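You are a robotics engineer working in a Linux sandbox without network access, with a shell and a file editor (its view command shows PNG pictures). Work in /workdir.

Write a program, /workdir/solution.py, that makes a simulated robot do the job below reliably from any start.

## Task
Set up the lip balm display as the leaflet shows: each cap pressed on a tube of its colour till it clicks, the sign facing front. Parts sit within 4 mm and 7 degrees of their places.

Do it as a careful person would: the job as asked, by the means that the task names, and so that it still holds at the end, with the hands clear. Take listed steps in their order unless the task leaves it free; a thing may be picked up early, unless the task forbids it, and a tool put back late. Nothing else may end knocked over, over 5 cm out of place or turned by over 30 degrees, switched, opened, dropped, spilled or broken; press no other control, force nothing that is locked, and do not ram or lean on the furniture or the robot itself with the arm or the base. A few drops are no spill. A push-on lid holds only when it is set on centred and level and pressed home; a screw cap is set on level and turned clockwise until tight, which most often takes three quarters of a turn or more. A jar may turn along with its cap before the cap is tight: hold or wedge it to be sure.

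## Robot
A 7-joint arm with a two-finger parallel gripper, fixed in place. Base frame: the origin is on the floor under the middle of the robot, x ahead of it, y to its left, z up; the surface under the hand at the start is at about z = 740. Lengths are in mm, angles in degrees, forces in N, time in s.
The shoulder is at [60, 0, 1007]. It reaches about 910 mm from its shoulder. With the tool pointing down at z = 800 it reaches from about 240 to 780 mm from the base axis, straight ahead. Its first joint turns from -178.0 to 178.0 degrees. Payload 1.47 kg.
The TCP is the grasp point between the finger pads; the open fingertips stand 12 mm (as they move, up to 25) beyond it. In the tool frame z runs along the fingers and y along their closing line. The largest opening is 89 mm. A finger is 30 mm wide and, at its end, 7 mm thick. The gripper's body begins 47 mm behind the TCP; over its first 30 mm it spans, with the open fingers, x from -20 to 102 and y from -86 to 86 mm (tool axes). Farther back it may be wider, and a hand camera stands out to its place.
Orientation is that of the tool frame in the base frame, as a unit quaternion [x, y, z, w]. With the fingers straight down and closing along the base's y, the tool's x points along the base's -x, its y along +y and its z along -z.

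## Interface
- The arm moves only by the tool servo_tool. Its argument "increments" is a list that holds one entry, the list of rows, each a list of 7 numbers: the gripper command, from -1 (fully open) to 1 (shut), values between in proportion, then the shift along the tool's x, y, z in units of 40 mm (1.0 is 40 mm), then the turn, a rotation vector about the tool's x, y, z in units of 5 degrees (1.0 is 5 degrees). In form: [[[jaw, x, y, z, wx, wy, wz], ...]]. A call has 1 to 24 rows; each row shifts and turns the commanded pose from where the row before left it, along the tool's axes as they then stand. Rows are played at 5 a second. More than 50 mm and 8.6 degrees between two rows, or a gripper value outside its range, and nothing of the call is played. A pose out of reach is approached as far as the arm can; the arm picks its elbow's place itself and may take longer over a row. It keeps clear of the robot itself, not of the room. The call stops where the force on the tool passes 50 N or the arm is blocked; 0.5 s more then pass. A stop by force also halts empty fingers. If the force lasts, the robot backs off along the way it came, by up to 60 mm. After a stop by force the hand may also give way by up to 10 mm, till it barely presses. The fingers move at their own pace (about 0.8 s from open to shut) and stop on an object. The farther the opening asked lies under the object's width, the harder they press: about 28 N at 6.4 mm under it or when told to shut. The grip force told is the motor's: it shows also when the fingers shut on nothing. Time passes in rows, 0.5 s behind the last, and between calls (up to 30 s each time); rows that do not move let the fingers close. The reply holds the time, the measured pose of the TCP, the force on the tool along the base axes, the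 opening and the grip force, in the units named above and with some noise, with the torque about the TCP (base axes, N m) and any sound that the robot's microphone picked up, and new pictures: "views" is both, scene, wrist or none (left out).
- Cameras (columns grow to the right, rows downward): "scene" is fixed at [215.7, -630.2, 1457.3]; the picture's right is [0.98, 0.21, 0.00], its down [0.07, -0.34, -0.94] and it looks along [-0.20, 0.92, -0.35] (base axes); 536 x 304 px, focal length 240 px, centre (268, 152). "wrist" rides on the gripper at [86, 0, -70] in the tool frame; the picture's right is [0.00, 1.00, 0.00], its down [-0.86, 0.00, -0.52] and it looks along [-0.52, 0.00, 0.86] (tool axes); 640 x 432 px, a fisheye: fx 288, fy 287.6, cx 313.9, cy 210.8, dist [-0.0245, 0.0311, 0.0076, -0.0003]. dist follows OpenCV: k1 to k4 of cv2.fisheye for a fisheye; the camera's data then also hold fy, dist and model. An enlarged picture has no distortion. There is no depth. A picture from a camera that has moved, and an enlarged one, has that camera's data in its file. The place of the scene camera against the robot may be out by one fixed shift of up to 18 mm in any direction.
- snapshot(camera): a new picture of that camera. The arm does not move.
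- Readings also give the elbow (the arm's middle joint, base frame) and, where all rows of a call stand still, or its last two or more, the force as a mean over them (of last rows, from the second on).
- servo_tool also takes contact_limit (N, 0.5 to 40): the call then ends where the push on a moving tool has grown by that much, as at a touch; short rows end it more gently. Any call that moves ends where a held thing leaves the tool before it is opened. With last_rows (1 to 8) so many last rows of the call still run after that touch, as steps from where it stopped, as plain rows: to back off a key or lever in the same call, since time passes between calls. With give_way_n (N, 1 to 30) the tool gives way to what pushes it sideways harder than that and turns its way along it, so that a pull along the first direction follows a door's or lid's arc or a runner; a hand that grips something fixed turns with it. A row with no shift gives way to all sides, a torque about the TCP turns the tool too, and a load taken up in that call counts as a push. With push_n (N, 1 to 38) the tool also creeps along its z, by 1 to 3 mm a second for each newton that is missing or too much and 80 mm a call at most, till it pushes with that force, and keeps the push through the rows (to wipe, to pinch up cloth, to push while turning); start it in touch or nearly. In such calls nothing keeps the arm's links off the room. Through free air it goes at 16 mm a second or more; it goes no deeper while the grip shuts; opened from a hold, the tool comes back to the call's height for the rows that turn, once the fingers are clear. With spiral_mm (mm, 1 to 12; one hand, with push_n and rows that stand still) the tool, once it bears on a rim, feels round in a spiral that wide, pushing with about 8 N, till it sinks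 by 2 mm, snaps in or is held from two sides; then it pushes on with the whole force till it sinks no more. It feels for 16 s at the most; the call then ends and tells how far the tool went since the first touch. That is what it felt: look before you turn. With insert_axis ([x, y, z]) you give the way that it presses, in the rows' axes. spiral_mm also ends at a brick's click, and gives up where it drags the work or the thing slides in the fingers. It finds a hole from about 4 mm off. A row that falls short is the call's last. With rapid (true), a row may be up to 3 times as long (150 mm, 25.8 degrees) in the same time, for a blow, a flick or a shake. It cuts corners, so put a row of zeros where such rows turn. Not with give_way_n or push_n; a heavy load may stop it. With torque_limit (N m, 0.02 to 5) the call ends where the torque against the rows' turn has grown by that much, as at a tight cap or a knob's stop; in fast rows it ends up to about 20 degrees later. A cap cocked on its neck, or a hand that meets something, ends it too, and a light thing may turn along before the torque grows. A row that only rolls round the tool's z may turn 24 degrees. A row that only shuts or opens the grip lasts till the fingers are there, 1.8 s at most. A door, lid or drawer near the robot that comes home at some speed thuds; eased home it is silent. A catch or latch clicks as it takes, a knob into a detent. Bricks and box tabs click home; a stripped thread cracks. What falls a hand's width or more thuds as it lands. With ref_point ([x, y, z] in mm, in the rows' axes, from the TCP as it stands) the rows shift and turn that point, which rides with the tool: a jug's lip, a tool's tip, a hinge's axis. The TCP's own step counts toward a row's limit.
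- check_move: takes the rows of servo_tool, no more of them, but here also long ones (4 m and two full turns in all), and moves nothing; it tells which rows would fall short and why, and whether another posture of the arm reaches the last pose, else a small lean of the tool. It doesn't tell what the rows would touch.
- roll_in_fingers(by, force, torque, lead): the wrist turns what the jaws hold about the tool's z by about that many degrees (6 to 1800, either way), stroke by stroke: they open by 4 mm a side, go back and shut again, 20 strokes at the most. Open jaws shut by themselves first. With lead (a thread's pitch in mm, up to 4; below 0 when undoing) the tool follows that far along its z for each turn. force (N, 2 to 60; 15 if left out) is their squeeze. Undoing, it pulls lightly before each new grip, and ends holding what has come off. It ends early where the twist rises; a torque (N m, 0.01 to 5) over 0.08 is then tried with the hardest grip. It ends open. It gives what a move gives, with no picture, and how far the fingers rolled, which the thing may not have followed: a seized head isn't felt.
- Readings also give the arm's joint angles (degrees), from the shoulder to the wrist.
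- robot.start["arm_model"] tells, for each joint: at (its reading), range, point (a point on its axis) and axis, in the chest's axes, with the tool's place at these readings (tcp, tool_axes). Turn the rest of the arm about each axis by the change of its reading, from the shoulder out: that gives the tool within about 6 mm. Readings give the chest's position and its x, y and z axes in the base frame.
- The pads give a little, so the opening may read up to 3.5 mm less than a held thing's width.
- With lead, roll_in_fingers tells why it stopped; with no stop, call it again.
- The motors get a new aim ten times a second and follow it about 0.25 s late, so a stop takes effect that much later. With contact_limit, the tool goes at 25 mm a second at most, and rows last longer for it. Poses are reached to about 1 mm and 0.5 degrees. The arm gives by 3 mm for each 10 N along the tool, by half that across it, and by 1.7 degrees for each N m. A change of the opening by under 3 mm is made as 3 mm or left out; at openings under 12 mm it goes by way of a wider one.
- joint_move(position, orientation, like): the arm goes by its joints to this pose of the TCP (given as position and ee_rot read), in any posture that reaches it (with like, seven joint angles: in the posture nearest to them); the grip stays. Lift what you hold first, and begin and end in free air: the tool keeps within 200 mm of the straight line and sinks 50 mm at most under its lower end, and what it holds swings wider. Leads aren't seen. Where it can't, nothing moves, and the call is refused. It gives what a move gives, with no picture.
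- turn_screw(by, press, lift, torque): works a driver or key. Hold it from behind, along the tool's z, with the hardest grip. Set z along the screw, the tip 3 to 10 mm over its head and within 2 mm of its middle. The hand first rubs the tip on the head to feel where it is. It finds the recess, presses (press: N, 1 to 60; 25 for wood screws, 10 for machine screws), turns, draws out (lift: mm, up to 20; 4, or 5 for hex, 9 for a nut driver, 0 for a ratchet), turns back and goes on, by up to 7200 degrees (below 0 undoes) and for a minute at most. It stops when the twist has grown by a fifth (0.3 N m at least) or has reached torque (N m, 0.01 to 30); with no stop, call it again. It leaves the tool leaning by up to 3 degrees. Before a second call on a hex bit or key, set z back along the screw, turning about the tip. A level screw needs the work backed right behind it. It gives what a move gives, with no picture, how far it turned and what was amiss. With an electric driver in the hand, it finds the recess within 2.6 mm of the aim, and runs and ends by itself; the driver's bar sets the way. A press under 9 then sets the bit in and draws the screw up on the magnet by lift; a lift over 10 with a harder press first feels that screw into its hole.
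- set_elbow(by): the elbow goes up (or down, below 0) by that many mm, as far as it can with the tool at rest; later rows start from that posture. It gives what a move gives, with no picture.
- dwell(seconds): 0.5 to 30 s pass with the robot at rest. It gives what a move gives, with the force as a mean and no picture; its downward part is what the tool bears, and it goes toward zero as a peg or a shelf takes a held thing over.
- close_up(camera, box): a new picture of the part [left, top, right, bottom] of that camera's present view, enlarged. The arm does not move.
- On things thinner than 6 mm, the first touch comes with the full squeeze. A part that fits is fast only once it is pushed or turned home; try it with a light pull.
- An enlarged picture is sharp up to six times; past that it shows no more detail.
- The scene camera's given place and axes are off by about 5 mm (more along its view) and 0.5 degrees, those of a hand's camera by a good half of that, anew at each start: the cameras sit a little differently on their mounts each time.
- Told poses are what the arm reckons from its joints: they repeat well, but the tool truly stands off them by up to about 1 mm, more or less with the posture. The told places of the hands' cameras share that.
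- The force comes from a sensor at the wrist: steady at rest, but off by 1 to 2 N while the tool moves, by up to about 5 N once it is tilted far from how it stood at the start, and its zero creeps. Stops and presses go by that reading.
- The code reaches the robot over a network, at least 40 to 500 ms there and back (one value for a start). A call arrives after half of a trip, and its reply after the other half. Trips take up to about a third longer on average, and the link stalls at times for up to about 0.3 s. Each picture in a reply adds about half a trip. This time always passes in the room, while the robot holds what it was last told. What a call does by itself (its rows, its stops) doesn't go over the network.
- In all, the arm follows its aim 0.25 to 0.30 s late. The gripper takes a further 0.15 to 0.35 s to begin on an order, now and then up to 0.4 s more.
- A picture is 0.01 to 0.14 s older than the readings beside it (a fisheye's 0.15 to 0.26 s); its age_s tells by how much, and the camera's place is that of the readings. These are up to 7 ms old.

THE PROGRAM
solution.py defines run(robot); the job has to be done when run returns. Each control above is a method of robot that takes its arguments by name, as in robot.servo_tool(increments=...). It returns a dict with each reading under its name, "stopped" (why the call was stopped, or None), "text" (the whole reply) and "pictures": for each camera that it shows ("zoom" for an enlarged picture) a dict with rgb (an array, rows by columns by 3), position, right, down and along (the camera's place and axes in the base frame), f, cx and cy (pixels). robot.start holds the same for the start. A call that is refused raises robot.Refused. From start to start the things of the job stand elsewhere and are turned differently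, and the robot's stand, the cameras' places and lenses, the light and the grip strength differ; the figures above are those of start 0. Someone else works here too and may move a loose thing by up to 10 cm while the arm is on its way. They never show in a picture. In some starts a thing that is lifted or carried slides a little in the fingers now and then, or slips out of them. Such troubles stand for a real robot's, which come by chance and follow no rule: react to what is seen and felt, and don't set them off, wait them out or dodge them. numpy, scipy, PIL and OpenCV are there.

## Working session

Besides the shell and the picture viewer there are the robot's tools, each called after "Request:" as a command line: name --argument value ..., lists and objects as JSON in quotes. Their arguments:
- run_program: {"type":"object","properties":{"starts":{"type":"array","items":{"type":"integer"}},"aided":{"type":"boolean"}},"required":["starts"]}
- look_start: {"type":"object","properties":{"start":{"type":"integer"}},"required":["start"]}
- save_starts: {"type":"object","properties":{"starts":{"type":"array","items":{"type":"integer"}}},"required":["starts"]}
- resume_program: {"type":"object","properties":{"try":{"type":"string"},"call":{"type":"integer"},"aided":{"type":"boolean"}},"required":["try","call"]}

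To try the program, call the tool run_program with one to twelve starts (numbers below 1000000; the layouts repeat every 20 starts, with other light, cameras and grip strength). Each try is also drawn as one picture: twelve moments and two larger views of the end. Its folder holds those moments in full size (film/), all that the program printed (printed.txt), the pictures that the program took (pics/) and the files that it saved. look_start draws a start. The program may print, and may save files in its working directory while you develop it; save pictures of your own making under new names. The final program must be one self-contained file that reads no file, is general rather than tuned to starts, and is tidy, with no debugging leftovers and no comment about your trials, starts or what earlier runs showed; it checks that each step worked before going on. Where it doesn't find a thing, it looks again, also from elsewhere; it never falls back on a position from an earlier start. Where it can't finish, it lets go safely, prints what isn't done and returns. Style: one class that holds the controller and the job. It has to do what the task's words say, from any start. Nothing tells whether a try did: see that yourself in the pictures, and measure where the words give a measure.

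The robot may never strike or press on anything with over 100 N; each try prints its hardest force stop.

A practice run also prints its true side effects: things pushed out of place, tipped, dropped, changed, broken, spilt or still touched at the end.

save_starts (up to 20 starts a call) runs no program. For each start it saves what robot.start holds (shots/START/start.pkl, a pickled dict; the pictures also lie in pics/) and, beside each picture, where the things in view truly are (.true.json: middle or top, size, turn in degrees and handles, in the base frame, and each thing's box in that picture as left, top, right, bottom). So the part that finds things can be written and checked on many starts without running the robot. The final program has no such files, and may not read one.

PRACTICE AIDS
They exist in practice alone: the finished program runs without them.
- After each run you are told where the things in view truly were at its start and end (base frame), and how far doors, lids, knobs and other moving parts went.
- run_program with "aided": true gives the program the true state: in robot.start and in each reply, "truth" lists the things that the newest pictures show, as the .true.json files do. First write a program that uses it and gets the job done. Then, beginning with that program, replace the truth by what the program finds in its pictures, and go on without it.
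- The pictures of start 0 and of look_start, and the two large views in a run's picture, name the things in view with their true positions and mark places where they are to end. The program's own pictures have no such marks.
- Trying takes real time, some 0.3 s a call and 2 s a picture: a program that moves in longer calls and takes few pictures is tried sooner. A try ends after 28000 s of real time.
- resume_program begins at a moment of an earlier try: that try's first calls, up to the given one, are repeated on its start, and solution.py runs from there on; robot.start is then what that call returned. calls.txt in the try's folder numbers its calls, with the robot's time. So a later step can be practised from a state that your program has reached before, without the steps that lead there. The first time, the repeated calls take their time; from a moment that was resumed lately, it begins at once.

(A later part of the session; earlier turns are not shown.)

```bash
cd /workdir && cat src/30_vision.py src/40_plan.py
```

```text
# ---------------------------------------------------------------- pictures

def table_colour(rgb):
    """The colour of the bare table, which serves as white."""
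    pixels = rgb[::3, ::3].reshape(-1, 3) + 1.0
    tint = np.log(pixels[:, ::2] / pixels[:, 1:2])
    white, limit = np.array([0.05, -0.08]), 0.2
    for _ in range(4):
        grey = (np.linalg.norm(tint - white, axis=1) < limit) & (pixels[:, 1] > np.median(pixels[:, 1]))
        if grey.sum() < 50:
            return np.full(3, pixels[:, 1].mean())
        white, limit = np.median(tint[grey], 0), 0.08
    return np.median(pixels[grey], 0)


def make_view(picture, mount, white, hand, opening, parts=()):
    """A picture with its camera's pose put right by mount, and the boxes of what may block its view."""
    left, _, right = np.linalg.svd(np.array([picture["right"], picture["down"], picture["along"]]).T)
    told = pose(picture["position"])
    told[:3, :3] = left @ right
    return SimpleNamespace(
        told=told, camera=told @ mount, hand=hand, cache={}, parts=[box_of(part) for part in parts],
        fingers=[(hand, low, high) for low, high in finger_boxes(opening)],
        focal=np.array([picture["f"], picture.get("fy", picture["f"])]),
        centre=np.array([picture["cx"], picture["cy"]]), fisheye=picture.get("dist"),
        rgb=picture["rgb"], image=(picture["rgb"] / white).astype(np.float32))


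def project(view, points, camera=None):
    camera = view.camera if camera is None else camera
    local = (np.asarray(points, float) - camera[:3, 3]) @ camera[:3, :3]
    if view.fisheye is None:
        return local[..., :2] / np.maximum(local[..., 2:], 1.0) * view.focal + view.centre
    angle = np.arctan2(np.linalg.norm(local[..., :2], axis=-1, keepdims=True), local[..., 2:])
    bent = angle * (1 + sum(k * np.minimum(angle, 1.4) ** (2 * i + 2) for i, k in enumerate(view.fisheye)))
    return unit(local[..., :2]) * bent * view.focal + view.centre


def pixels_per_mm(view, point):
    return view.focal[0] / np.linalg.norm(np.asarray(point) - view.camera[:3, 3])


def sample(image, pixels, outside=0.0):
    """The image at an array of pixels (..., 2)."""
    flat = pixels.reshape(-1, 2).astype(np.float32)
    rows = np.resize(flat, (len(flat) // 1024 + 1, 1024, 2))
    values = cv2.remap(image, rows, None, cv2.INTER_LINEAR, borderValue=(outside,) * 4)
    return values.reshape(-1, *image.shape[2:])[:len(flat)].reshape(*pixels.shape[:-1], *image.shape[2:])


def inside(view, points):
    pixels = project(view, points)
    return ((pixels > 4) & (pixels < np.array(view.image.shape[1::-1]) - 5)).all(1)


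def hidden(view, points, middle):
    """Which points lie outside the picture, or behind the hand or a part other than that at middle."""
    blocked = ~inside(view, points)
    for place, low, high in view.fingers + [box for box in view.parts if distance(middle, box) > 4]:
        eye = apply(inverse(place), view.camera[:3, 3])
        rays = (apply(inverse(place), points) - eye)[:, None]
        crossings = (np.array([low, high]) - eye) / np.where(abs(rays) < 1e-9, 1e-9, rays)
        enters, leaves = crossings.min(1).max(1), crossings.max(1).min(1)
        blocked |= (enters < leaves) & (enters < 0.97) & (leaves > 0)
    return blocked


def colour_map(view, colour):
    """1 where the picture has that colour."""
    if "hsv" not in view.cache:
        view.cache["hsv"] = cv2.split(cv2.cvtColor(cv2.GaussianBlur(view.image, (0, 0), 0.8), cv2.COLOR_RGB2HSV))
    if colour not in view.cache:
        hue, strength, value = view.cache["hsv"]

        def tint(low, high, least, most=1.0):
            return (hue > low) & (hue < high) & (strength > least) & (strength <= most) & (value > 0.1)
        masks = {"mint": lambda: tint(112, 172, 0.13), "rose": lambda: tint(305, 356, 0.12),
                 "honey": lambda: tint(37, 62, 0.53) | tint(42, 62, 0.3),
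                 "wood": lambda: tint(29, 50, 0.24, 0.6), "brown": lambda: tint(12, 31, 0.33),
                 "blue": lambda: tint(190, 240, 0.2), "table": lambda: (strength < 0.14) & (value > 0.3)}
        view.cache[colour] = masks[colour]().astype(np.float32)
    return view.cache[colour]


def edge_map(view, blur):
    """How strongly an edge runs through each pixel, as (cos, sin) of twice its normal's angle."""
    blur = max(0.7, round(blur * 2) / 2)
    if blur not in view.cache:
        smooth = cv2.GaussianBlur(view.image, (0, 0), 0.6 * blur)
        scale = 0.3 * blur / (smooth.mean(2, keepdims=True) + 0.2)
        gx, gy = cv2.Sobel(smooth, -1, 1, 0) * scale, cv2.Sobel(smooth, -1, 0, 1) * scale
        tensor = cv2.GaussianBlur(np.dstack([(gx * gx - gy * gy).sum(2), (2 * gx * gy).sum(2),
                                             (gx * gx + gy * gy).sum(2)]), (0, 0), 0.6 * blur)
        size = np.sqrt(tensor[..., 2:])
        view.cache[blur] = np.ascontiguousarray(tensor[..., :2] / (size + 1e-4) / (size + 0.15))
    return view.cache[blur]


def seen_edges(view, part, place):
    """The part's outline at that place: its points in its own frame and in the base frame, and
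    their normals in the picture."""
    local, tangents = outline(part.kind, apply(inverse(place), view.camera[:3, 3]))
    keep = local[:, 2] >= part.sunk
    local, tangents = local[keep], tangents[keep]
    points = apply(place, local)
    run = unit(project(view, apply(place, local + 0.2 * tangents)) - project(view, points))
    return local, points, run[:, ::-1] * (1, -1)


def colour_share(view, part, place, shifts):
    """How much of the part's skin shows its colour, for each shift of the place."""
    colour, points = skin(part.kind, part.colour, apply(inverse(place), view.camera[:3, 3]))
    points = apply(place, points)
    visible = ~hidden(view, points, middle_of(part, place))
    if abs(shifts).max() < 12 and visible.sum() > 2:
        points = points[visible]
    return sample(colour_map(view, colour), project(view, points + shifts[:, None])).mean(1)


def scan(view, part, places, shifts, step, count):
    """The count best (score, pose) among all shifts of the places, well apart from one another."""
    found = []
    for place in places:
        middle = shifts.mean(0)
        place, moves = shifted(place, middle), shifts - middle
        colours = colour_share(view, part, place, moves)
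        likely = np.argsort(-colours)[:2500]
        likely = likely[colours[likely] > 0.3]
        if not len(likely):
            continue
        _, points, normals = seen_edges(view, part, place)
        thin = slice(None, None, max(1, len(points) // 100))
        doubled = np.stack([normals[:, 0] ** 2 - normals[:, 1] ** 2, 2 * normals.prod(1)], 1)[thin]
        edges = edge_map(view, 0.6 * step * pixels_per_mm(view, points.mean(0)))
        fits = (sample(edges, project(view, points[thin] + moves[likely, None])) * doubled).sum(2).mean(1)
        scores = fits + 0.3 * colours[likely]
        for _ in range(count):
            best = scores.argmax()
            if scores[best] > 0:
                found.append((scores[best], shifted(place, moves[likely[best]])))
            scores[np.linalg.norm(moves[likely] - moves[likely[best]], axis=1) < 3 * step] = 0
    return sorted(found, key=lambda item: -item[0])[:count]


def match_edges(view, part, place, reach):
    """For the outline's visible points: the nearest clear edge within reach (mm) in the picture."""
    local, points, normals = seen_edges(view, part, place)
    visible = ~hidden(view, points, middle_of(part, place))
    local, points, normals = local[visible], points[visible], normals[visible]
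    scale = pixels_per_mm(view, apply(place, local.mean(0)) if len(local) else place[:3, 3])
    reach = max(reach * scale, 1.5)
    steps = span(reach + 2, 0.5)
    pixels = project(view, points)
    across = normals[:, None, None] * steps[:, None, None]
    beside = (normals[:, ::-1] * (1, -1))[:, None, None] * span(1.5, 0.75)[:, None]
    profile = sample(view.image, pixels[:, None, None] + across + beside, np.nan).mean(2)
    rise = np.linalg.norm(profile[:, 4:] - profile[:, :-4], axis=2)
    rise = np.nan_to_num(rise / (profile.mean(2).mean(1, keepdims=True) + 0.2))
    before, here, after = rise[:, :-2], rise[:, 1:-1], rise[:, 2:]
    offsets = steps[3:-3] + 0.25 * (before - after) / np.minimum(before - 2 * here + after, -1e-9)
    peaks = (here >= before) & (here > after) & (here > 0.045)
    merit = np.where(peaks, np.minimum(here, 0.5) ** 0.7 * np.exp(-np.where(peaks, offsets / reach, 0) ** 2), 0)
    best = (np.arange(len(local)), merit.argmax(1))
    found = peaks[best]
    offset = np.where(found, offsets[best], np.inf)
    return SimpleNamespace(local=local[found], normals=normals[found], weight=np.minimum(here[best][found] / 0.2, 1),
                           pixels=pixels[found] + normals[found] * offset[found, None], scale=scale,
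                           share=(abs(offset) < max(0.9, 0.3 * scale)).sum() / max(len(local), 28))


def edge_errors(view, matches, place, camera=None):
    """How far (mm) the outline lies from the edges that were matched."""
    apart = project(view, apply(place, matches.local), camera) - matches.pixels
    return (apart * matches.normals).sum(1) / matches.scale


def refine(view, part, place, play, frame=None, reaches=(2.0, 1.2, 0.7, 0.5)):
    """Fits the pose to the picture's edges. play tells how far it may shift along and turn about
    the axes of frame (by default, level axes at its own origin). Returns pose and quality."""
    frame = pose(place[:3, 3]) if frame is None else frame
    within, play, change = inverse(frame) @ place, np.asarray(play, float), np.zeros(6)

    def placed(by):
        return frame @ pose(*np.split(by * play, 2)) @ within
    for reach in reaches:
        matches = match_edges(view, part, placed(change), reach)
        if len(matches.local) < 8:
            return place, 0.0
        for _ in range(3):
            errors = edge_errors(view, matches, placed(change))
            slopes = np.stack([(edge_errors(view, matches, placed(change + 1e-3 * axis)) - errors) / 1e-3
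                               for axis in np.eye(6)], 1)
            weights = matches.weight / (1 + (errors / max(0.3 * reach, 0.4 / matches.scale)) ** 2) / 0.3 ** 2
            change -= np.linalg.solve(slopes.T * weights @ slopes + np.eye(6), slopes.T * weights @ errors + change)
    place = placed(change)
    matches = match_edges(view, part, place, reaches[-1])
    colour = colour_share(view, part, place, np.zeros((1, 3)))[0]
    return place, matches.share * min(1.0, 0.4 + colour)


def locate(view, part, places, shifts, step, play, frame=None, count=3):
    """The best (pose, quality) of the part among all shifts of the places."""
    fits = [refine(view, part, place, play, frame, (1.2 * step, 0.7 * step, 0.7, 0.5))
            for _, place in scan(view, part, places, shifts, step, count)]
    return max(fits, key=lambda fit: fit[1], default=(places[0], 0.0))


def calibrate(views, stand):
    """The camera's true pose in its told frame, and the stand's pose, from views on all sides."""
    matches = []
    for view in views:
        place, quality = locate(view, stand, [stand.pose @ upright((0, 0, 0), a) for a in span(3, 1.5)],
                                grid(span(16, 2), span(16, 2), [0]), 2, (5, 5, 5, 0.5, 0.5, 3), count=2)
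        if quality > 0.5:
            matches.append((view, match_edges(view, stand, place, 0.5), place))
    if len(matches) < 3 or max(gap(m[2], matches[0][2]) for m in matches) > 16:
        return None

    def unpack(x):
        return pose(x[:3], x[3:6]), stand.pose @ upright((x[6], x[7], 0), x[8])

    def errors(x):
        mount, place = unpack(x)
        return np.concatenate([edge_errors(view, found, place, view.told @ mount) for view, found, _ in matches]
                              + [x[:6] * (0.2, 0.2, 0.2, 2, 2, 2)])
    result = least_squares(errors, np.zeros(9), loss="soft_l1", f_scale=0.5)
    return unpack(result.x) if np.median(abs(result.fun)) < 0.5 else None



def on_level(view, pixel, level):
    """The point at that height which shows at a pixel of the fisheye's picture."""
    offset = (np.asarray(pixel) - view.centre) / view.focal
    angle = bent = np.linalg.norm(offset)
    for _ in range(5):
        angle = bent / (1 + sum(k * angle ** (2 * i + 2) for i, k in enumerate(view.fisheye)))
    ray = view.camera[:3, :3] @ np.append(unit(offset) * np.sin(angle), np.cos(angle))
    return view.camera[:3, 3] + ray * (level - view.camera[2, 3]) / min(ray[2], -0.05)


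def blobs(view, colour, least, most):
    """The patches of that colour within the arm's reach and of a size (mm) between least and most,
    as points a little over the table."""
    _, _, stats, middles = cv2.connectedComponentsWithStats(colour_map(view, colour).astype(np.uint8))
    spots = [(on_level(view, middle, TABLE + 30), np.sqrt(stat[4])) for stat, middle in zip(stats[1:], middles[1:])
             if stat[4] > 8]
    return [spot for spot, size in spots
            if least < size / pixels_per_mm(view, spot) < most and 150 < np.linalg.norm((spot - SHOULDER)[:2]) < 840]


def on_bare_table(view, part):
    """Whether the table shows round the part's foot rather than a holder."""
    points = ring((*middle_of(part)[:2], TABLE + 8), 17, 24)[0]
    table, wood, blue = [sample(colour_map(view, colour), project(view, points)).sum() for colour in ("table", "wood", "blue")]
    return table > 3 * (wood + blue)


# ---------------------------------------------------------------- reach, clearance and grips

def azimuth(place):
    return heading(place[:3, 3] - SHOULDER)


def wrist_roll(hand):
    return wrap(azimuth(hand) - hand_yaw(hand))


def overreach(hand):
    """By how much the arm is too short for this pose."""
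    x, y, z = (hand[:3, 3] - SHOULDER) @ hand[:3, :3]
    return np.hypot(z - WRIST_BEHIND, np.hypot(x, y) - WRIST_ASIDE) - ARM_LENGTH


def within_reach(hand):
    for _ in range(5):
        hand = shifted(hand, -max(overreach(hand), 0) * along(azimuth(hand)))
    return hand


def hand_points(opening):
    """Points all through the tapering fingers, the gripper's body and the camera's bracket."""
    fingers = [(x, side * (opening / 2 + share * np.interp(up, (0, 18, 34, 40), (7.5, 14, 17, 28))), FINGERTIP - up)
               for x, side, share, up in grid(span(FINGER_HALF, FINGER_HALF / 2), (-1, 1), (0, 0.5, 1), range(0, 73, 4))]
    body = [grid(np.linspace(back, 104, 12), np.linspace(-66, 66, 12), depths)
            for back, depths in ((-22, (-47, -62)), (-48, (-77, -100, -130, -160)))]
    return np.vstack([fingers, *body])


HAND = hand_points(OPEN)


def strain(hand, boxes):
    """How awkward a pose of the hand is among these obstacles; infinite if it can't be taken."""
    if overreach(hand) > 0 or abs(wrist_roll(hand)) > WRIST_ROLL:
        return np.inf
    points = apply(hand, HAND)
    clear = min([distance(points, box).min() for box in boxes if distance(hand[:3, 3], box) < 210], default=99)
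    if clear < 1 or points[:, 2].min() < TABLE + 1:
        return np.inf
    return ((wrist_roll(hand) / 130) ** 2 + (max(14 - clear, 0) / 4) ** 2 + (180 - lean_of(hand)) / 20
            + max(overreach(hand) + 12, 0) / 8)


def lying(part):
    return lean_of(part.pose) > 45


def grips(part):
    """The ways to take the part: (the hand's pose, the part's pose in the hand)."""
    if lying(part):
        support = apply(part.pose, (0, 0, 0))[2] - SIZE[part.kind][0] / 2
        for turn, pitch, at in zip((0, 180), (-10, 62), LYING_GRIPS[part.kind]):
            tips = apply(part.pose, (0, 0, at))
            tips[2] = support + 2.2 + FINGER_HALF * abs(np.sin(np.radians(pitch)))
            hand = hand_pose(tips, heading(part.pose[:3, 2]) + turn, pitch) @ pose((0, 0, -FINGERTIP))
            yield hand, inverse(hand) @ part.pose
        return
    height, depth = GRIPS[part.kind]
    is_sign = part.kind == "sign"
    for yaw, pitch, aside, lean in grid(np.arange(0, 360, TURNS[part.kind]), (0, 12, 24),
                                        (0, -20, 20) if is_sign else (0,), (0, 3.5, -3.5) if is_sign else (0,)):
        back = FINGER_HALF * np.tan(np.radians(pitch)) * (part.kind == "cap")
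        grip = hand_pose((aside, 0, height), yaw, pitch) @ pose((0, 0, -depth - back))
        yield upright(part.pose[:3, 3], heading(part.pose[:3, 0])) @ pose(turn=(lean, 0, 0)) @ grip, inverse(grip)


def all_turns(kind, place):
    """The poses that count as this place."""
    return [place @ upright((0, 0, 0), a) for a in (range(0, 360, 15) if kind in ("tube", "cap") else [0])]


def standing_places(kind, hold, spot):
    """The poses in which a part, held so, can be left to stand at this spot of the table. A cap
    that was taken lying stays a little tilted, to keep the hand off the table, and rights itself."""
    pitch = np.degrees(np.arctan2(hold[0, 2], -hold[2, 2]))
    if kind == "cap" and abs(pitch) > 25:
        pitch -= 16 * np.sign(pitch)
    places = [hand_pose((0, 0, 0), yaw, pitch) @ hold for yaw in azimuth(pose(spot)) + span(60, 15)]
    rim = ring((0, 0, 0), WIDTHS[kind] / 2, 12)[0]
    return [shifted(place, spot - (*place[:2, 3], apply(place, rim)[:, 2].min())) for place in places]
```

```bash
cd /workdir && sed -n 1,420p src/50_job.py
```

```text
# ---------------------------------------------------------------- the controller and the job

def new_part(kind, colour=None, place=None, sunk=0):
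    """sunk is how much of its foot is hidden in a hole, quality how well it fitted the picture."""
    return SimpleNamespace(kind=kind, colour=colour, pose=place, sunk=sunk, quality=0.0)


def alike(a, b):
    return (a.kind, a.colour) == (b.kind, b.colour)


def leaflet_steps():
    """The steps in their order; a step's seat is its part's place in the stand's frame."""
    steps = []
    for row, (y, level) in ROWS.items():
        for kind, z in (("tube", level - TUBE_DEPTH), ("cap", level - TUBE_DEPTH + SHOULDER_OF_TUBE)):
            steps += [(f"{colour} {kind} of the {row} row", kind, colour, upright((x, y, z)))
                      for colour, x in COLUMNS.items()]
    foot = SIZE["stand"][2] - POST_DEPTH
    steps += [("left post", "post", None, upright((-POST_X, POST_Y, foot))),
              ("right post", "post", None, upright((POST_X, POST_Y, foot), 180)),
              ("sign", "sign", None, upright((0, POST_Y, foot + SIZE["post"][2] - SLOT_DEPTH)))]
    return [SimpleNamespace(name=name, kind=kind, colour=colour, seat=seat, done=False)
            for name, kind, colour, seat in steps]


class DisplayJob:
    """A step that goes wrong raises RuntimeError, and is tried again after a new look round."""

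    def __init__(self, robot):
        self.robot = robot
        self.steps = leaflet_steps()
        self.stand = new_part("stand")
        self.loose, self.holders = [], []
        self.held = self.hold = None   # the part in the fingers, and its pose in the tool frame
        self.heard = ""
        self.read(robot.start)
        self.aim, self.jaws = self.hand, self.opening
        self.mount, self.white = np.eye(4), None
        self.lens = self.overview()

    # ------------------------------------------------------------ the arm

    def read(self, reply):
        self.hand = pose(reply["position"])
        self.hand[:3, :3] = Rotation.from_quat(reply["ee_rot"]).as_matrix()
        self.opening, self.roll = reply["gripper_width"], reply["joint angles"][6]
        self.force = np.array(reply["wrist_force"])
        self.heard += str(reply.get("heard") or "")

    def play(self, aims, **options):
        """Takes the tool through these poses; tells why it was stopped on the way, if it was."""
        for first in range(0, len(aims), 24):
            rows, start = [], self.aim
            for aim in aims[first:first + 24]:
                change, self.aim = inverse(self.aim) @ aim, aim
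                rows.append([1 - 2 * min(self.jaws / FULL_OPENING, 1), *change[:3, 3] / 40, *turn_of(change) / 5])
            reply = self.robot.servo_tool(increments=[np.array(rows).tolist()], **options)
            self.read(reply)
            lag = inverse(self.aim) @ self.hand
            if "on the row's line" in (reply["stopped"] or ""):
                way = unit((self.aim - start)[:3, 3])
                self.aim = shifted(self.aim, way * (way @ (self.hand - self.aim)[:3, 3]))
            elif reply["stopped"] or "push_n" in options:
                self.aim = self.hand
            elif "contact_limit" in options:
                pass
            elif np.linalg.norm(lag[:3, 3]) > 2:
                self.aim = self.hand
            else:
                self.aim = self.aim @ pose(0.3 * lag[:3, 3], 0.3 * turn_of(lag))
            if reply["stopped"]:
                return reply["stopped"]
        return ""

    def path(self, goal, step):
        """Poses from the present aim to goal, turning the way round that the wrist allows."""
        ends = (self.aim, goal)
        rolls = (self.roll + wrap(wrist_roll(self.aim) - self.roll), wrist_roll(goal))
        yaws = [azimuth(end) - roll for end, roll in zip(ends, rolls)]
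        start, stop = [np.r_[end[:3, 3], yaw, turn_of(inverse(hand_pose((0, 0, 0), yaw)) @ end)]
                       for end, yaw in zip(ends, yaws)]
        way = stop - start
        count = int(max(np.linalg.norm(way[:3]) / step, (abs(way[3]) + np.linalg.norm(way[4:])) / 7.5)) + 1
        return [within_reach(hand_pose(at[:3], at[3]) @ pose(turn=at[4:]))
                for at in np.linspace(start, stop, count + 1)[1:]]

    def move(self, goal, step=35.0):
        """Through free air."""
        aims = self.path(goal, step)
        stop = self.play(aims + aims[-1:])
        if "left the tool" in stop and not self.held:
            self.move(goal, step)
        elif stop or np.linalg.norm((self.hand - aims[-1])[:3, 3]) > 10:
            raise RuntimeError(f"a move fell short ({stop or 'out of reach'})")

    def feel_to(self, goal, step=2.0, limit=5.0):
        """Slowly, up to a touch; tells if there was one."""
        return self.play(self.path(goal, step), contact_limit=limit)

    def set_jaws(self, opening):
        self.jaws = opening
        self.play([self.aim] * 3)

    def overhead(self, hand):
        """That pose, raised till the hand and its load pass over everything."""
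        points = apply(hand, HAND)
        if self.held:
            points = np.vstack([points, corners_of(box_of(self.held, hand @ self.hold))])
        tops = [corners_of(box)[:, 2].max() for box in self.obstacles()] + [TABLE + SIZE["post"][2] + 5]
        return raised(hand, max(max(tops) + 15 - points[:, 2].min(), 0))

    def travel(self, goal):
        """Up, across and down."""
        above, start = self.overhead(goal), self.overhead(self.aim)
        if start[2, 3] > self.aim[2, 3] + 1:
            self.move(start, 25)
        self.move(above)
        if above[2, 3] > goal[2, 3] + 1:
            self.move(goal, 20)

    def obstacles(self, but=None):
        """The boxes of all that stands on the table, but for the parts at that pose."""
        parts = self.loose + [self.seated(step) for step in self.steps if step.done]
        boxes = self.holders + [box_of(part) for part in parts if but is None or gap(part.pose, but) > 8]
        if self.stand.pose is not None:
            place, low, high = box_of(self.stand)
            boxes += [(place, low, (high[0], high[1], ROWS["front"][1])), (place, (low[0], STEP_Y, 0), high)]
        return boxes

    # ------------------------------------------------------------ the camera

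    def overview(self):
        picture = self.robot.snapshot(camera="wrist")["pictures"]["wrist"]
        white = table_colour(picture["rgb"]) if self.white is None else self.white
        return make_view(picture, self.mount, white, self.hand, self.opening)

    def close_up(self, points, margin):
        """An enlarged picture of these points, with a margin (mm) round them."""
        points = np.atleast_2d(points)
        camera = self.hand @ inverse(self.lens.hand) @ self.lens.told @ self.mount
        pixels = project(self.lens, points, camera)
        pads = self.lens.focal[0] * np.arctan(margin / np.linalg.norm(points - camera[:3, 3], axis=1))[:, None]
        low, high = (pixels - pads).min(0), (pixels + pads).max(0)
        size = np.array(self.lens.image.shape[1::-1])
        half = min(max((high - low).max() / 2, 45), 200)
        middle = np.clip((low + high) / 2, half, size - half)
        box = np.r_[middle - half, middle + half].astype(int).tolist()
        picture = self.robot.close_up(camera="wrist", box=box)["pictures"]["zoom"]
        parts = self.loose + [self.seated(step) for step in self.steps if step.done]
        if self.held:
            parts.append(new_part(self.held.kind, place=self.hand @ self.hold))
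        return make_view(picture, self.mount, self.white, self.hand, self.opening, parts)

    def viewpoint(self, point, yaw, distance, pitch):
        """The hand's pose that has the point in the middle of the picture."""
        hand = hand_pose((0, 0, 0), yaw, pitch)
        eye = hand @ inverse(self.lens.hand) @ self.lens.told
        return shifted(hand, point - apply(eye, (0, 0, distance)))

    def stations(self, middle):
        """Goes to one viewpoint after another round that azimuth, with an overview from each."""
        for turn, radius, pitch in ((0, 330, 30), (22, 300, 14), (-22, 330, 30), (-15, 300, 14), (20, 380, 40),
                                    (50, 330, 28), (-50, 330, 28)):
            self.travel(hand_pose(SHOULDER + radius * along(middle + turn) + 73 * UP, middle + turn, pitch))
            yield self.overview()

    # ------------------------------------------------------------ finding things

    def unwind(self):
        """Turns the camera outward, with the elbow up."""
        self.jaws = OPEN
        self.move(raised(self.aim, max(1090 - self.aim[2, 3], 0)))
        self.move(hand_pose(SHOULDER + 380 * along(azimuth(self.aim)) + 73 * UP, azimuth(self.aim)))
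        self.read(self.robot.set_elbow(by=200))
        self.aim = self.hand

    def find_stand(self):
        for view in self.stations(azimuth(self.hand if self.stand.pose is None else self.stand.pose)):
            if self.white is None:
                self.white = table_colour(view.rgb)
            for spot in blobs(view, "brown", 60, 220):
                places = [upright((*spot[:2], TABLE), yaw) for yaw in range(0, 360, 6)]
                place, quality = locate(view, self.stand, places, grid(span(48, 4), span(48, 4), [0]), 4,
                                        (10, 10, 0.01, 0.01, 0.01, 5))
                if quality > 0.7:
                    self.stand.pose = upright((*place[:2, 3], TABLE), heading(place[:3, 0]))
                    return
        raise RuntimeError("the stand is not in sight")

    def calibrate_camera(self):
        middle, views = self.stand.pose[:3, 3] + 20 * UP, []
        for roll, distance, pitch in ((-120, 270, 0), (-40, 230, 0), (40, 250, 25), (120, 230, 0)):
            self.travel(self.viewpoint(middle, azimuth(self.stand.pose) - roll, distance, pitch))
            views.append(self.close_up(middle, 115))
        result = calibrate(views, self.stand)
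        if result is None:
            raise RuntimeError("the views of the stand don't agree")
        self.mount, self.stand.pose = result

    def seated(self, step):
        return new_part(step.kind, step.colour, self.stand.pose @ step.seat, SINKS[step.kind] * (step.kind != "cap"))

    def missing(self, sort):
        """Whether fewer such parts are known than are still needed."""
        return sum(alike(part, sort) for part in self.loose) < sum(alike(step, sort) and not step.done for step in self.steps)

    def recognise(self, view, sort, spot, radius, step, others, yaws=None, fallen=False):
        """The part of that sort which fits best at rest within radius of the spot, clear of the others."""
        kind, part = sort.kind, new_part(sort.kind, sort.colour)
        shifts = grid(span(radius, step), span(radius, step), [0]) + (*spot[:2], 0)
        for other in others:
            shifts = shifts[distance(shifts + apply(other.pose, (0, 0, 9))[2] * UP, box_of(other)) > 5]
        wide, _, top = SIZE[kind]
        tilts = [pose(turn=(lean, 0, 0)) for lean in ((-4, 4) if kind == "sign" else (0,))]
        if fallen:
            tilts = [pose((-top / 2, 0, wide / 2), (0, 90, 0))]
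        if yaws is None and kind == "sign":
            yaws = heading(spot - view.camera[:3, 3]) - 90 + span(76, 4)
        elif yaws is None:
            yaws = range(0, 360, 12) if fallen or kind == "post" else [0]
        for level, part.sunk in ((RESTS[kind][0], RESTS[kind][1] * (not fallen)), (0, 0)) if len(shifts) else ():
            places = [upright((0, 0, TABLE + level), yaw) @ tilt for yaw in yaws for tilt in tilts]
            lean = 1.5 if part.sunk else 0.01
            part.pose, part.quality = locate(view, part, places, shifts, step, (4, 4, 0.01, lean, lean, 6))
            if part.quality < 0.3 or kind == "sign" or not on_bare_table(view, part):
                break
        return part

    def finds(self, overview, views, sort, fallen):
        """What might be parts of that sort at the overview's patches of its colour; views gathers
        the close-ups taken for it."""
        shade, least, most, radius = PATCHES[sort.kind]
        near = [part.pose for part in self.loose if part.kind == "sign" and sort.kind == "post"] + [self.stand.pose]
        tall = [box for box in self.obstacles() if box[2][2] > 25 and sort.colour]
        found = []
        for spot in sorted(blobs(overview, shade or sort.colour, least, most), key=lambda spot: gap(pose(spot), near[0])):
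            if gap(pose(spot), self.stand.pose) > KIT_RADIUS or any(distance(spot, box) < 8 for box in tall):
                continue
            for _ in range(3):
                if not self.missing(sort):
                    return
                rim = ring(spot, radius + 15, 8)[0]
                if not any(inside(view, rim).all() for view in views):
                    views.append(self.close_up(spot, 115))
                view = next((view for view in views if inside(view, rim).all()), views[-1])
                part = self.recognise(view, sort, spot, radius, 2.5, self.loose + found, fallen=fallen)
                if part.quality < 0.5:
                    break
                found.append(part)
                yield part

    def take_stock(self):
        """Finds the loose parts, from one viewpoint after another till none is missing. A part that
        lies or fits poorly counts once it has shown at the same place from two viewpoints."""
        self.loose, hunches = [], []
        sorts = [new_part(kind, colour) for kind in ("tube", "cap") for colour in COLUMNS] + [new_part("sign"), new_part("post")]
        for count, overview in enumerate(self.stations(azimuth(self.stand.pose))):
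            views, earlier = [], list(hunches)
            for fallen, sort in [(False, sort) for sort in sorts] + [(True, sort) for sort in sorts if count and sort.kind != "sign"]:
                for part in self.finds(overview, views, sort, fallen):
                    twins = [other for other in earlier if alike(other, part) and lying(other) == fallen
                             and np.linalg.norm(middle_of(other) - middle_of(part)) < 3 + SIZE[part.kind][2] / 15]
                    if part.quality > 0.82 and not fallen or any(part.quality + twin.quality > 1.3 for twin in twins):
                        self.loose.append(max(twins + [part], key=lambda part: part.quality))
                    else:
                        hunches.append(part)
            if not any(self.missing(sort) for sort in sorts):
                break
        for part in self.loose:
            place = upright((*part.pose[:2, 3], TABLE), heading(part.pose[:3, 0]))
            if part.pose[2, 3] > TABLE + 2 and not lying(part) and all(gap(place, box[0]) > 8 for box in self.holders):
                self.holders.append((place, np.multiply(HOLDERS[part.kind], (-1, -1, 0)), HOLDERS[part.kind]))

    def sight(self, part, radius):
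        """Looks at a loose part again and puts its pose right."""
        view = self.close_up(corners_of(box_of(part)), radius + 8)
        middle = apply(part.pose, (0, 0, SIZE[part.kind][2] / 2 * lying(part)))
        if lying(part):
            yaws = heading(part.pose[:3, 2]) + span(12, 6)
        else:
            yaws = heading(part.pose[:3, 0]) + {"post": grid(range(0, 360, 90), span(6, 6)).sum(1),
                                                "sign": span(8, 2)}.get(part.kind, np.zeros(1))
        others = [other for other in self.loose if other is not part]
        found = self.recognise(view, part, middle, radius, 1.5, others, yaws, lying(part))
        if found.quality < 0.6:
            raise RuntimeError(f"the {part.kind} is not where it was")
        part.pose, part.sunk = found.pose, found.sunk

    # ------------------------------------------------------------ handling

    def easiest(self, places, hold):
        """(strain, place) of the place where a part, held so, is easiest to set."""
        return min(((strain(place @ inverse(hold), self.obstacles(place)), place) for place in places),
                   key=lambda choice: choice[0])

    def choose_grip(self, part, places):
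        """The easiest (hand's pose, hold) that takes the part and sets it at one of places(hold)."""
        boxes, best = self.obstacles(part.pose), (np.inf, None)
        options = [(strain(hand, boxes) + (hold[0, 3] / 100) ** 2, hand, hold) for hand, hold in grips(part)]
        for cost, hand, hold in sorted(options, key=lambda option: option[0]):
            if cost >= best[0] or best[1] and TURNS[part.kind] < 90 and not lying(part):
                break
            best = min(best, (cost + self.easiest(places(hold), hold)[0], (hand, hold)), key=lambda option: option[0])
        if best[1] is None:
            raise RuntimeError(f"the {part.kind} can't be gripped where it is")
        return best[1]

    def pick(self, part, places):
        """Takes the part, looking at it on the way and again just before the fingers go round it."""
        self.jaws = OPEN
        self.travel(self.overhead(self.choose_grip(part, places)[0]))
        self.sight(part, 24)
        hand, hold = self.choose_grip(part, places)
        if np.linalg.norm(turn_of(inverse(hand) @ self.aim)) > 20:
            self.travel(self.overhead(hand))
        self.move(raised(hand, corners_of(box_of(part))[:, 2].max() + 16 - apply(hand, HAND)[:, 2].min()), 20)
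        self.sight(part, 10)
        hand, hold = min(grips(part), key=lambda grip: np.linalg.norm((grip[0] - hand) * (100, 100, 100, 1)))
        if self.easiest(places(hold), hold)[0] == np.inf:
            raise RuntimeError(f"the {part.kind} needs another grip")
        self.move(raised(hand, self.aim[2, 3] - hand[2, 3] - 8), 10)
        if self.feel_to(hand, 2 if lying(part) else 4):
            if self.hand[2, 3] > hand[2, 3] + 3:
                raise RuntimeError(f"the fingers met something on the way to the {part.kind}")
            self.move(raised(self.aim, 1.5))
        self.set_jaws(0)
        if abs(self.opening - WIDTHS[part.kind]) > 2:
            raise RuntimeError(f"the fingers missed the {part.kind}")
        self.loose = [other for other in self.loose if other is not part]
        self.held, self.hold = part, pose((inverse(self.hand) @ hand)[:3, 3] * (1, 0, 1)) @ hold
        lift, part.sunk = part.sunk + 8, 0
        self.move(raised(self.aim, lift), 5)

    def release(self):
        """Opens the fingers and draws them up clear of the part."""
        part, self.held = self.held, None
        self.set_jaws(OPEN)
        top = corners_of(box_of(part, self.hand @ self.hold))[:, 2].max()
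        self.move(raised(self.aim, top + 16 - apply(self.hand, HAND)[:, 2].min()), 8)

    def holding(self):
        return self.held is not None and abs(self.opening - WIDTHS[self.held.kind]) < 2

    def check_hold(self):
        if not self.holding():
            raise RuntimeError(f"the {self.held.kind} has left the fingers")

    def measure_hold(self, view):
        """Finds how the part sits in the fingers: much as it was taken, slid down, or turned too."""
        self.check_hold()
        pads = view.hand @ pose((0, 0, GRIPS[self.held.kind][1]))
        place, frame = view.hand @ self.hold, upright(pads[:3, 3], hand_yaw(view.hand))

        def fit(tilts, reach, drops, step, play, count):
            places = [pads @ pose(turn=(0, tilt, 0)) @ inverse(pads) @ place for tilt in tilts]
            shifts = grid(span(reach, step), span(1.4, 0.7), drops) @ frame[:3, :3].T
            return locate(view, self.held, places, shifts, 0.7, (1.5, 0.5, *play, 0.4), frame, count)
        reach = 12 if self.held.kind == "sign" else 6
        found, quality = fit([0], reach, [0], 0.5, (0.1, 0.3, 0.3), 3)
        slid, better = fit([0], reach, -np.arange(-2, 13.0), 0.7, (2, 0.3, 0.3), 5)
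        if better > quality - 0.02 and abs(slid[2, 3] - place[2, 3]) > 1.3:
            found, quality = slid, better
        if quality < 0.7:
            turned, better = fit(span(16, 2), 10, span(12, 1.5), 1, (2, 0.3, 2), 6)
            if better > quality + 0.2:
                found, quality = turned, better
        self.hold = inverse(view.hand) @ found
        return quality

    def measure_stand(self, view):
        place, quality = locate(view, self.stand, [self.stand.pose], grid(span(4, 1), span(4, 1), [0]), 1,
                                (2, 2, 0.01, 0.01, 0.01, 0.3), count=1)
        if quality < 0.4:
            raise RuntimeError("the stand is not where it was")
        self.stand.pose = place

    def measure_seated(self, view, step):
        """The pose of the step's part in the stand, or None if it isn't there."""
        part = self.seated(step)
        place, quality = locate(view, part, [part.pose], grid(span(3, 1), span(3, 1), [0]), 1,
                                (2, 2, 0.01, 0.5, 0.5, 2), count=2)
        return place if quality > (0.75 if part.colour else 0.55) else None

    def aim_at(self, step, seat):
        """Looks at the held part and its seat in one picture; gives the hand's pose that seats it."""
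        part = self.held
        rim = seat[:3, 3] + SINKS[part.kind] * UP
        view = self.close_up(np.vstack([corners_of(box_of(part, self.hand @ self.hold)), ring(rim, 25, 8)[0]]), 8)
        self.measure_hold(view)
        if part.kind == "cap":
            tube = self.measure_seated(view, self.steps[self.steps.index(step) - len(COLUMNS)])
            if tube is None:
                raise RuntimeError("the tube is not in its hole")
            target = apply(tube, (0, 0, SIZE["tube"][2] - 3))
        else:
            self.measure_stand(view)
            target = (self.stand.pose @ step.seat)[:3, 3]
        return shifted(seat, (target - seat[:3, 3]) * (1, 1, 0)) @ inverse(self.hold)

    def find_hole(self, goal, depth):
        """Tries the held part at goal, then at points round it, till it sinks in; tells if it did."""
        self.move(raised(goal, depth + 4), 8)
        for offset in np.vstack([np.zeros(3), ring((0, 0, 0), 0.8, 6)[0], ring((0, 0, 0), 1.6, 10)[0], ring((0, 0, 0), 2.4, 12)[0]]):
            aim = shifted(goal, offset)
            if offset.any():
                self.move(raised(aim, self.hand[2, 3] + 2.5 - aim[2, 3]))
            self.feel_to(raised(aim, -3))
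            if self.hand[2, 3] - goal[2, 3] < depth / 2:
                return True
            self.check_hold()
        return False

    def set_in(self, step):
        """Sets the held part into its seat and lets go of it; tells if it was felt to be home."""
        depth = SINKS[step.kind]
        seat = self.easiest(all_turns(step.kind, self.seated(step).pose), self.hold)[1]
        goal = seat @ inverse(self.hold)
```

```bash
cd /workdir && sed -n 421,900p src/50_job.py
```

```text
        self.travel(raised(goal, depth + 20))
        for _ in range(2):
            goal = self.aim_at(step, seat)
            if self.find_hole(goal, depth):
                home = abs(self.hand[2, 3] - goal[2, 3]) < 2.5
                self.release()
                return home
            self.move(raised(self.aim, goal[2, 3] + depth + 20 - self.aim[2, 3]), 8)
        raise RuntimeError(f"the {step.kind} won't go in")

    def press_home(self, step, place):
        """Presses the part down with the shut fingertips, a cap till it clicks, and checks its height."""
        top = apply(place, (0, 0, SIZE[step.kind][2]))
        touch = hand_pose(top + FINGERTIP * UP, hand_yaw(self.hand))
        self.move(raised(touch, 16))
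        self.set_jaws(0)
        for force in (20, 26, 32) if step.kind == "cap" else (8,):
            self.move(raised(touch, 5 if step.kind == "cap" else 14), 5)
            self.feel_to(raised(touch, -GIVE * force - 3), 1, force)
            if "snap" in self.heard:
                break
        height = self.hand[2, 3] - touch[2, 3]
        self.move(raised(touch, 20), 8)
        self.set_jaws(OPEN)
        if height > 3.5:
            raise RuntimeError(f"the {step.kind} stands {height:.0f} mm too high")

    def inspect(self, step):
        """The part's pose in its seat, seen from above, or None if it isn't there."""
        return self.measure_seated(self.close_up(corners_of(box_of(self.seated(step))), 15), step)

    def free_spots(self, near):
        """Spots of bare table with room round them, those nearest to a point first."""
        self.travel(self.viewpoint(near, azimuth(pose(near)), 340, 10))
        view, boxes = self.overview(), self.obstacles(pose(near))
        around = np.vstack([ring((0, 0, 0), radius, 12)[0] for radius in (24, 34, 44)])
        spots = grid(span(160, 20), span(160, 20), [0]) + (*near[:2], TABLE)
        spots = [spot for spot in spots if 300 < gap(pose(spot), pose(SHOULDER)) < 640
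                 and sample(colour_map(view, "table"), project(view, spot + around)).mean() > 0.9
                 and min(distance(spot, box) for box in boxes) > 35]
        return sorted(spots, key=lambda spot: np.linalg.norm(spot - near))[:12]

    def set_down(self, places):
        """Lowers the held part at the easiest of these places till it rests, and lets go."""
        cost, place = self.easiest(places, self.hold)
        if cost == np.inf:
            raise RuntimeError(f"there is no room to set the {self.held.kind} down")
        goal = place @ inverse(self.hold)
        self.travel(raised(goal, 25))
        self.feel_to(raised(goal, 6), 3, 4)
        self.feel_to(raised(goal, -4), 1, 3)
        self.release()
        return place

    def hollowness(self, cap, end):
        """How dark the lying cap's end (0 its foot, 1 its top) looks against its side."""
        point, outward = apply(cap.pose, (0, 0, end * SIZE["cap"][2])), heading(cap.pose[:3, 2]) + 180 * (1 - end)
        hands = [self.viewpoint(point, outward + turn, 230, -12) for turn in (0, 20, -20, 40, -40)]
        self.travel(next((hand for hand in hands if strain(hand, self.obstacles()) < np.inf), hands[0]))
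        view = self.close_up(point, 30)
        place = locate(view, cap, [cap.pose], grid(span(6, 1), span(6, 1), [0]), 1, (2, 2, 0.01, 0.01, 0.01, 6))[0]
        disc = apply(place, np.vstack([ring((0, 0, end * SIZE["cap"][2]), radius, 12)[0] for radius in (2, 4, 6)]))
        side = middle_of(cap, place) + SIZE["cap"][0] / 2 * UP + np.outer(span(4, 1), place[:3, 2])
        return 1 - sample(view.image, project(view, disc)).mean() / sample(view.image, project(view, side)).mean()

    def stand_up(self, part):
        """Takes a lying part and stands it on the table."""
        spots = self.free_spots(middle_of(part))
        if part.kind == "cap" and self.hollowness(part, 1) > self.hollowness(part, 0):
            part.pose = part.pose @ pose((0, 0, SIZE["cap"][2]), (180, 0, 0))

        def places(hold):
            return [place for spot in spots[:4] for place in standing_places(part.kind, hold, spot)]
        self.pick(part, places)
        part.pose = upright((*self.set_down(places(self.hold))[:2, 3], TABLE))
        self.loose.append(part)

    def fetch(self, step):
        parts = [part for part in self.loose if (part.kind, part.colour) == (step.kind, step.colour)]
        if not parts:
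            raise RuntimeError(f"no {step.kind} is in sight")
        part = min(parts, key=lambda part: (lying(part), np.linalg.norm(part.pose[:3, 3] - SHOULDER)))
        if lying(part):
            self.stand_up(part)
        self.pick(part, lambda hold: all_turns(step.kind, self.seated(step).pose))

    def look_at_seat(self, step):
        """Goes over the step's seat and tells whether its part is there."""
        point = middle_of(self.seated(step)) + SIZE[step.kind][2] / 2 * UP
        yaws = heading(self.stand.pose[:3, 0]) + np.array([-90, -60, -120, -30, -150])
        hands = [hand_pose(point + 60 * UP, yaw) for yaw in yaws]
        self.travel(self.overhead(next(hand for hand in hands if abs(wrist_roll(hand)) < WRIST_ROLL)))
        return self.inspect(step) is not None

    def put_down(self):
        """Leaves the held part on bare table, or the sign where it came from."""
        part = self.held
        if part.kind == "sign":
            self.set_down([upright(part.pose[:3, 3], heading(part.pose[:3, 0]))])
        else:
            spots = self.free_spots(part.pose[:3, 3])
            self.set_down([place for spot in spots[:4] for place in standing_places(part.kind, self.hold, spot)])

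    # ------------------------------------------------------------ the job

    def get_clear(self):
        """Rises over everything, with open fingers unless they hold a part."""
        if not self.holding():
            self.held = None
            self.set_jaws(OPEN)
        self.move(self.overhead(self.aim), 10)

    def prepare(self, attempt):
        if not attempt:
            self.unwind()
        self.find_stand()
        self.calibrate_camera()
        self.take_stock()

    def do_step(self, step, attempt):
        """On a later attempt it first finds out how things stand; every second time, a part that is
        still held is put down and taken anew."""
        home = False
        if attempt:
            self.find_stand()
        else:
            self.heard = ""
        if self.held and attempt % 2 == 0:
            self.put_down()
        if self.held or not (attempt and self.look_at_seat(step)):
            if attempt and not self.held:
                self.take_stock()
            if not self.held:
                self.fetch(step)
            home = self.set_in(step)
        place = self.inspect(step)
        if place is None:
            raise RuntimeError(f"the {step.kind} is not in its place")
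        if "snap" not in self.heard if step.kind == "cap" else not home:
            self.press_home(step, place)
        if step.kind == "cap" and "snap" not in self.heard:
            if attempt < 2:
                raise RuntimeError("the cap did not click")
            print(f"{step.name}: it is down as far as it goes, but no click was heard")
        step.done = True

    def persist(self, name, action, *arguments):
        """Tries the action again after each setback; tells whether it came to its end."""
        for attempt in range(ATTEMPTS):
            try:
                if attempt:
                    self.get_clear()
                action(*arguments, attempt)
                return True
            except (RuntimeError, self.robot.Refused) as setback:
                print(f"{name}: {setback}")
                self.aim = self.hand if isinstance(setback, self.robot.Refused) else self.aim
        return False

    def withdraw(self, attempt):
        if self.held:
            self.put_down()
        self.travel(raised(self.overhead(self.aim), 40))

    def run(self):
        if self.persist("looking round", self.prepare):
            for step in self.steps:
                if not self.persist(step.name, self.do_step, step):
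                    break
        self.persist("withdrawing", self.withdraw)
        undone = [step.name for step in self.steps if not step.done]
        print("Not done: " + ", ".join(undone) if undone else "The display is set up.")


def run(robot):
    DisplayJob(robot).run()
```

```bash
cd /workdir && cat dev/hooks.py dev/ed.py dev/th.py dev/sum.py dev/v.py; ls; ls tries 2>/dev/null | tail -20
```

```text
# ================================================================ development hooks
import pickle, time as _time
np.set_printoptions(precision=2, suppress=True, linewidth=200)
_LOG = open("log.txt", "w"); _S = SimpleNamespace(n=0, job=None, truth=[], t=0, depth=0, view=None)
def log(*a): print(f"[{_S.t:6.1f}]" + "  " * _S.depth, *a, file=_LOG, flush=True)
def desc(P): return "none" if P is None else f"{P[:3,3].round(1)} yaw {heading(P[:3,0]):.1f} lean {lean_of(P):.1f}"
class _Robot:
    def __init__(s, r): s.r = r; s.start = r.start; s.Refused = r.Refused; s.calls = 0
    def __getattr__(s, name):
        def call(**k):
            o = getattr(s.r, name)(**k); s.calls += 1; _S.last = o; _S.t = o.get("time_s", _S.t)
            if o.get("truth"): _S.truth = o["truth"]
            opts = {a: b for a, b in k.items() if a not in ("increments", "insert_axis")}
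            if name == "servo_tool" and (o["stopped"] or opts or o.get("heard")):
                log("call", s.calls, opts, "p", o["position"], "F", o["wrist_force"], "w", o["gripper_width"], "q7", o["joint angles"][6], "|", (o["stopped"] or "").replace("the force on the tool changed by as much as was asked","touch").replace("stopped in ","").split("; the commanded")[0][:260], "|", o.get("heard") or "")
            return o
        return call
_make_view = make_view
def make_view(*a):
    v = _make_view(*a); _S.n += 1; v.n = _S.n; v.truth = _S.truth
    d = {k: x for k, x in vars(v).items() if k not in ("image", "cache", "rgb")}
    d["png"] = cv2.imencode(".jpg", v.rgb[..., ::-1], [cv2.IMWRITE_JPEG_QUALITY, 96])[1]; d["white"] = a[2]
    pickle.dump(d, open(f"v{v.n:03d}.pkl", "wb")); return v
_FITS = []
_NAMES = {"tube": "lip balm", "cap": "balm cap", "post": "sign post", "sign": "display sign", "stand": "display stand"}
def _note(tag, view, part, P, q):
    c = apply(P, (0, 0, SIZE[part.kind][2] / 2)); T = [t for t in view.truth if _NAMES[part.kind] in t["name"]]; e = ""
    if T and q > 0.3:
        t = min(T, key=lambda t: np.linalg.norm(c - t["centre"])); e = f"err {(c - t['centre']).round(1)} tilt {t['tilt']} yaw {t['yaw']}"
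    if tag != "loc" or part is not getattr(_S.job, "held", None) and (q > 0.5 or _S.depth > 1): log(tag, f"v{view.n}", part.kind, part.colour or "", desc(P), f"q {q:.2f}", e)
    _FITS.append((tag, view.n, part.kind, part.colour, part.sunk, P, q)); pickle.dump(_FITS, open("fits.pkl", "wb"))
_locate = locate
def locate(view, part, *a, **k):
    P, q = _locate(view, part, *a, **k); _note("loc", view, part, P, q); return P, q
def _trace(name):
    f = getattr(DisplayJob, name)
    def g(self, *a, **k):
        log(">", name, *[getattr(x, "name", None) or getattr(x, "kind", "") for x in a], "call", self.robot.calls); _S.depth += 1; _S.job = self
        try: return f(self, *a, **k)
        except RuntimeError as e: log("!!", e); raise
        finally: _S.depth -= 1
    setattr(DisplayJob, name, g)
for _n in ("find_stand calibrate_camera take_stock do_step pick set_in press_home inspect release find_hole stand_up put_down get_clear withdraw").split():
    if hasattr(DisplayJob, _n): _trace(_n)
_mh = DisplayJob.measure_hold
def measure_hold(self, view, *a, **k):
    before = self.hold; q = _mh(self, view, *a, **k); _note("hold", view, self.held, view.hand @ self.hold, q or 0)
    log("   hold", before[:3, 3], "->", self.hold[:3, 3], "turn", turn_of(self.hold @ inverse(before))); return q
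DisplayJob.measure_hold = measure_hold
_cc = DisplayJob.calibrate_camera
def calibrate_camera(self):
    _cc(self); log("mount", self.mount[:3, 3], turn_of(self.mount), desc(self.stand.pose))
DisplayJob.calibrate_camera = calibrate_camera
_run = run
def run(robot):
    t = _time.process_time()
    try: _run(_Robot(robot))
    finally: log("end cpu", round(_time.process_time() - t))

_ho = DisplayJob.hollowness
def hollowness(self, *a):
    h = _ho(self, *a); log("hollowness", a[1], round(float(h), 2)); return h
DisplayJob.hollowness = hollowness

_mv = DisplayJob.move
def move(self, goal, *a):
    start = self.aim
    try: return _mv(self, goal, *a)
    except RuntimeError:
        log("move from", desc(start), "to", desc(goal), "at", desc(self.hand), "over", round(overreach(self.hand)), _S.last["joint angles"], _S.last["elbow"], _S.last["text"][:400].replace("\n", " ")); raise
DisplayJob.move = move
def sub(p,a,b):
    s=open(p).read(); assert s.count(a)>=1,(p,a); open(p,'w').write(s.replace(a,b))
def between(p,a,b,new):
    s=open(p).read(); i=s.index(a); j=s.index(b,i) if b else len(s); open(p,'w').write(s[:i]+new+s[j:])
V='src/30_vision.py'; J='src/50_job.py'; P='src/40_plan.py'; H='src/10_head.py'; S='src/20_shapes.py'; D='dev/hooks.py'
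exec(open('/workdir/dev/lib.py').read())
import re,collections
from multiprocessing import Pool
N={"tube": "lip balm", "cap": "balm cap", "post": "sign post", "sign": "display sign"}
def one(d):
    L=open(d+'/log.txt').read().splitlines(); F={f[1]:f for f in raw(d,'fits') if f[0]=='hold'}; out=[]
    for i,l in enumerate(L):
        m=re.search(r'hold v(\d+).*err .* tilt (\d+)',l)
        if not m or int(m.group(2))>5: continue
        n=int(m.group(1)); _,_,k,c,su,P,q=F[n]
        if len(sys.argv)>2 and k not in sys.argv[2:]: continue
        v=lv(d,n); a=np.array(re.findall(r'\[([^\]]*)\]',L[i+1])[1].split(),float)
        prior=upright(apply(v.hand,a),heading(P[:3,0])); j=DisplayJob.__new__(DisplayJob); j.held=Part(k,c); j.hold=inverse(v.hand)@prior; j.opening=WIDTHS[k]
        q2=j.measure_hold(v); Q=v.hand@j.hold
        t=min([t for t in v.truth if N[k] in t['name']],key=lambda t:np.linalg.norm(middle_of(j.held,Q)-t['centre']))
        R=upright((0,0,0),hand_yaw(v.hand))[:3,:3]
        out.append((k,d[-11:],n,(middle_of(j.held,P)-t['centre'])@R,(middle_of(j.held,Q)-t['centre'])@R,q,q2,lean_of(Q),Q[2,3]-prior[2,3]))
    return out
cv2.setNumThreads(1)
with Pool(os.cpu_count()) as p: R=sum(p.map(one,[d for d in sorted(glob.glob(f'/workdir/runs/{sys.argv[1]}_*')) if os.path.exists(d+'/fits.pkl')]),[])
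for k in N:
    r=[x for x in R if x[0]==k]
    if not r: continue
    print(k,len(r),'old mean',np.mean([x[3] for x in r],0),'sd',np.std([x[3] for x in r],0),'new mean',np.mean([x[4] for x in r],0),'sd',np.std([x[4] for x in r],0),'qmin',round(min(x[6] for x in r),2))
    for x in r:
        if abs(x[3][2])>1.5 or abs(x[4][2])>1.3 or abs(x[8])>1 or x[7]>1.5 or abs(x[4][0])>2.2: print('   ',x[1],x[2],'old',x[3].round(1),'new',x[4].round(1),'q %.2f %.2f lean %.1f dz %.1f'%x[5:])
# per run: pecks, presses, setbacks, stand shift
import re,sys,glob
for d in sorted(sum([glob.glob(f'runs/{p}*') for p in sys.argv[1:]],[])):
    L=open(d+'/log.txt').read().splitlines(); out=[]; mode=None
    for l in L:
        m=re.search(r'> (\w+) ?(.*) call',l)
        if m:
            mode=m.group(1)
            if mode=='find_hole': out.append([kind,0])
            if mode=='press_home': out.append(['!',0])
            if mode=='set_in': kind=[k for k in ('tube','cap','post','sign') if k in m.group(2)][0][0]
        elif 'contact_limit' in l and mode in('find_hole','press_home'): out[-1][1]+=1
    first=[l for l in L if 'do_step' in l]
    print(d[5:],' '.join(f'{k}{n}' for k,n in out),'| stock',first[0].split()[-1] if first else '-','|',L[-1])
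    for l in L:
        if 'move from' in l or 'left the tool |' in l or 'thud' in l: print('     ',re.sub(r'\s+',' ',l)[:520])
# usage: v.py START:n,n,n [START:n ...] [size]   -> dev/out.png with the fits drawn
exec(open('/workdir/dev/lib.py').read())
ims=[];size=500
for a in sys.argv[1:]:
    if ':' not in a: size=int(a); continue
    s,ns=a.split(':'); F=raw(rundir(s),'fits')
    for n in ns.split(','):
        v=lv(s,n); im=draw(v,[(Part(k,c,sunk=su),P) for tag,m,k,c,su,P,q in F if m==int(n) and q>0.35])
        cv2.putText(im,f'{s[-8:]}:{n}',(8,24),0,0.8,(0,255,255),2); ims.append(im)
sheet(ims,3 if len(ims)!=4 else 2,size)
build.sh
dev
log.txt
pics
runs
shots
solution.py
src
start0
```

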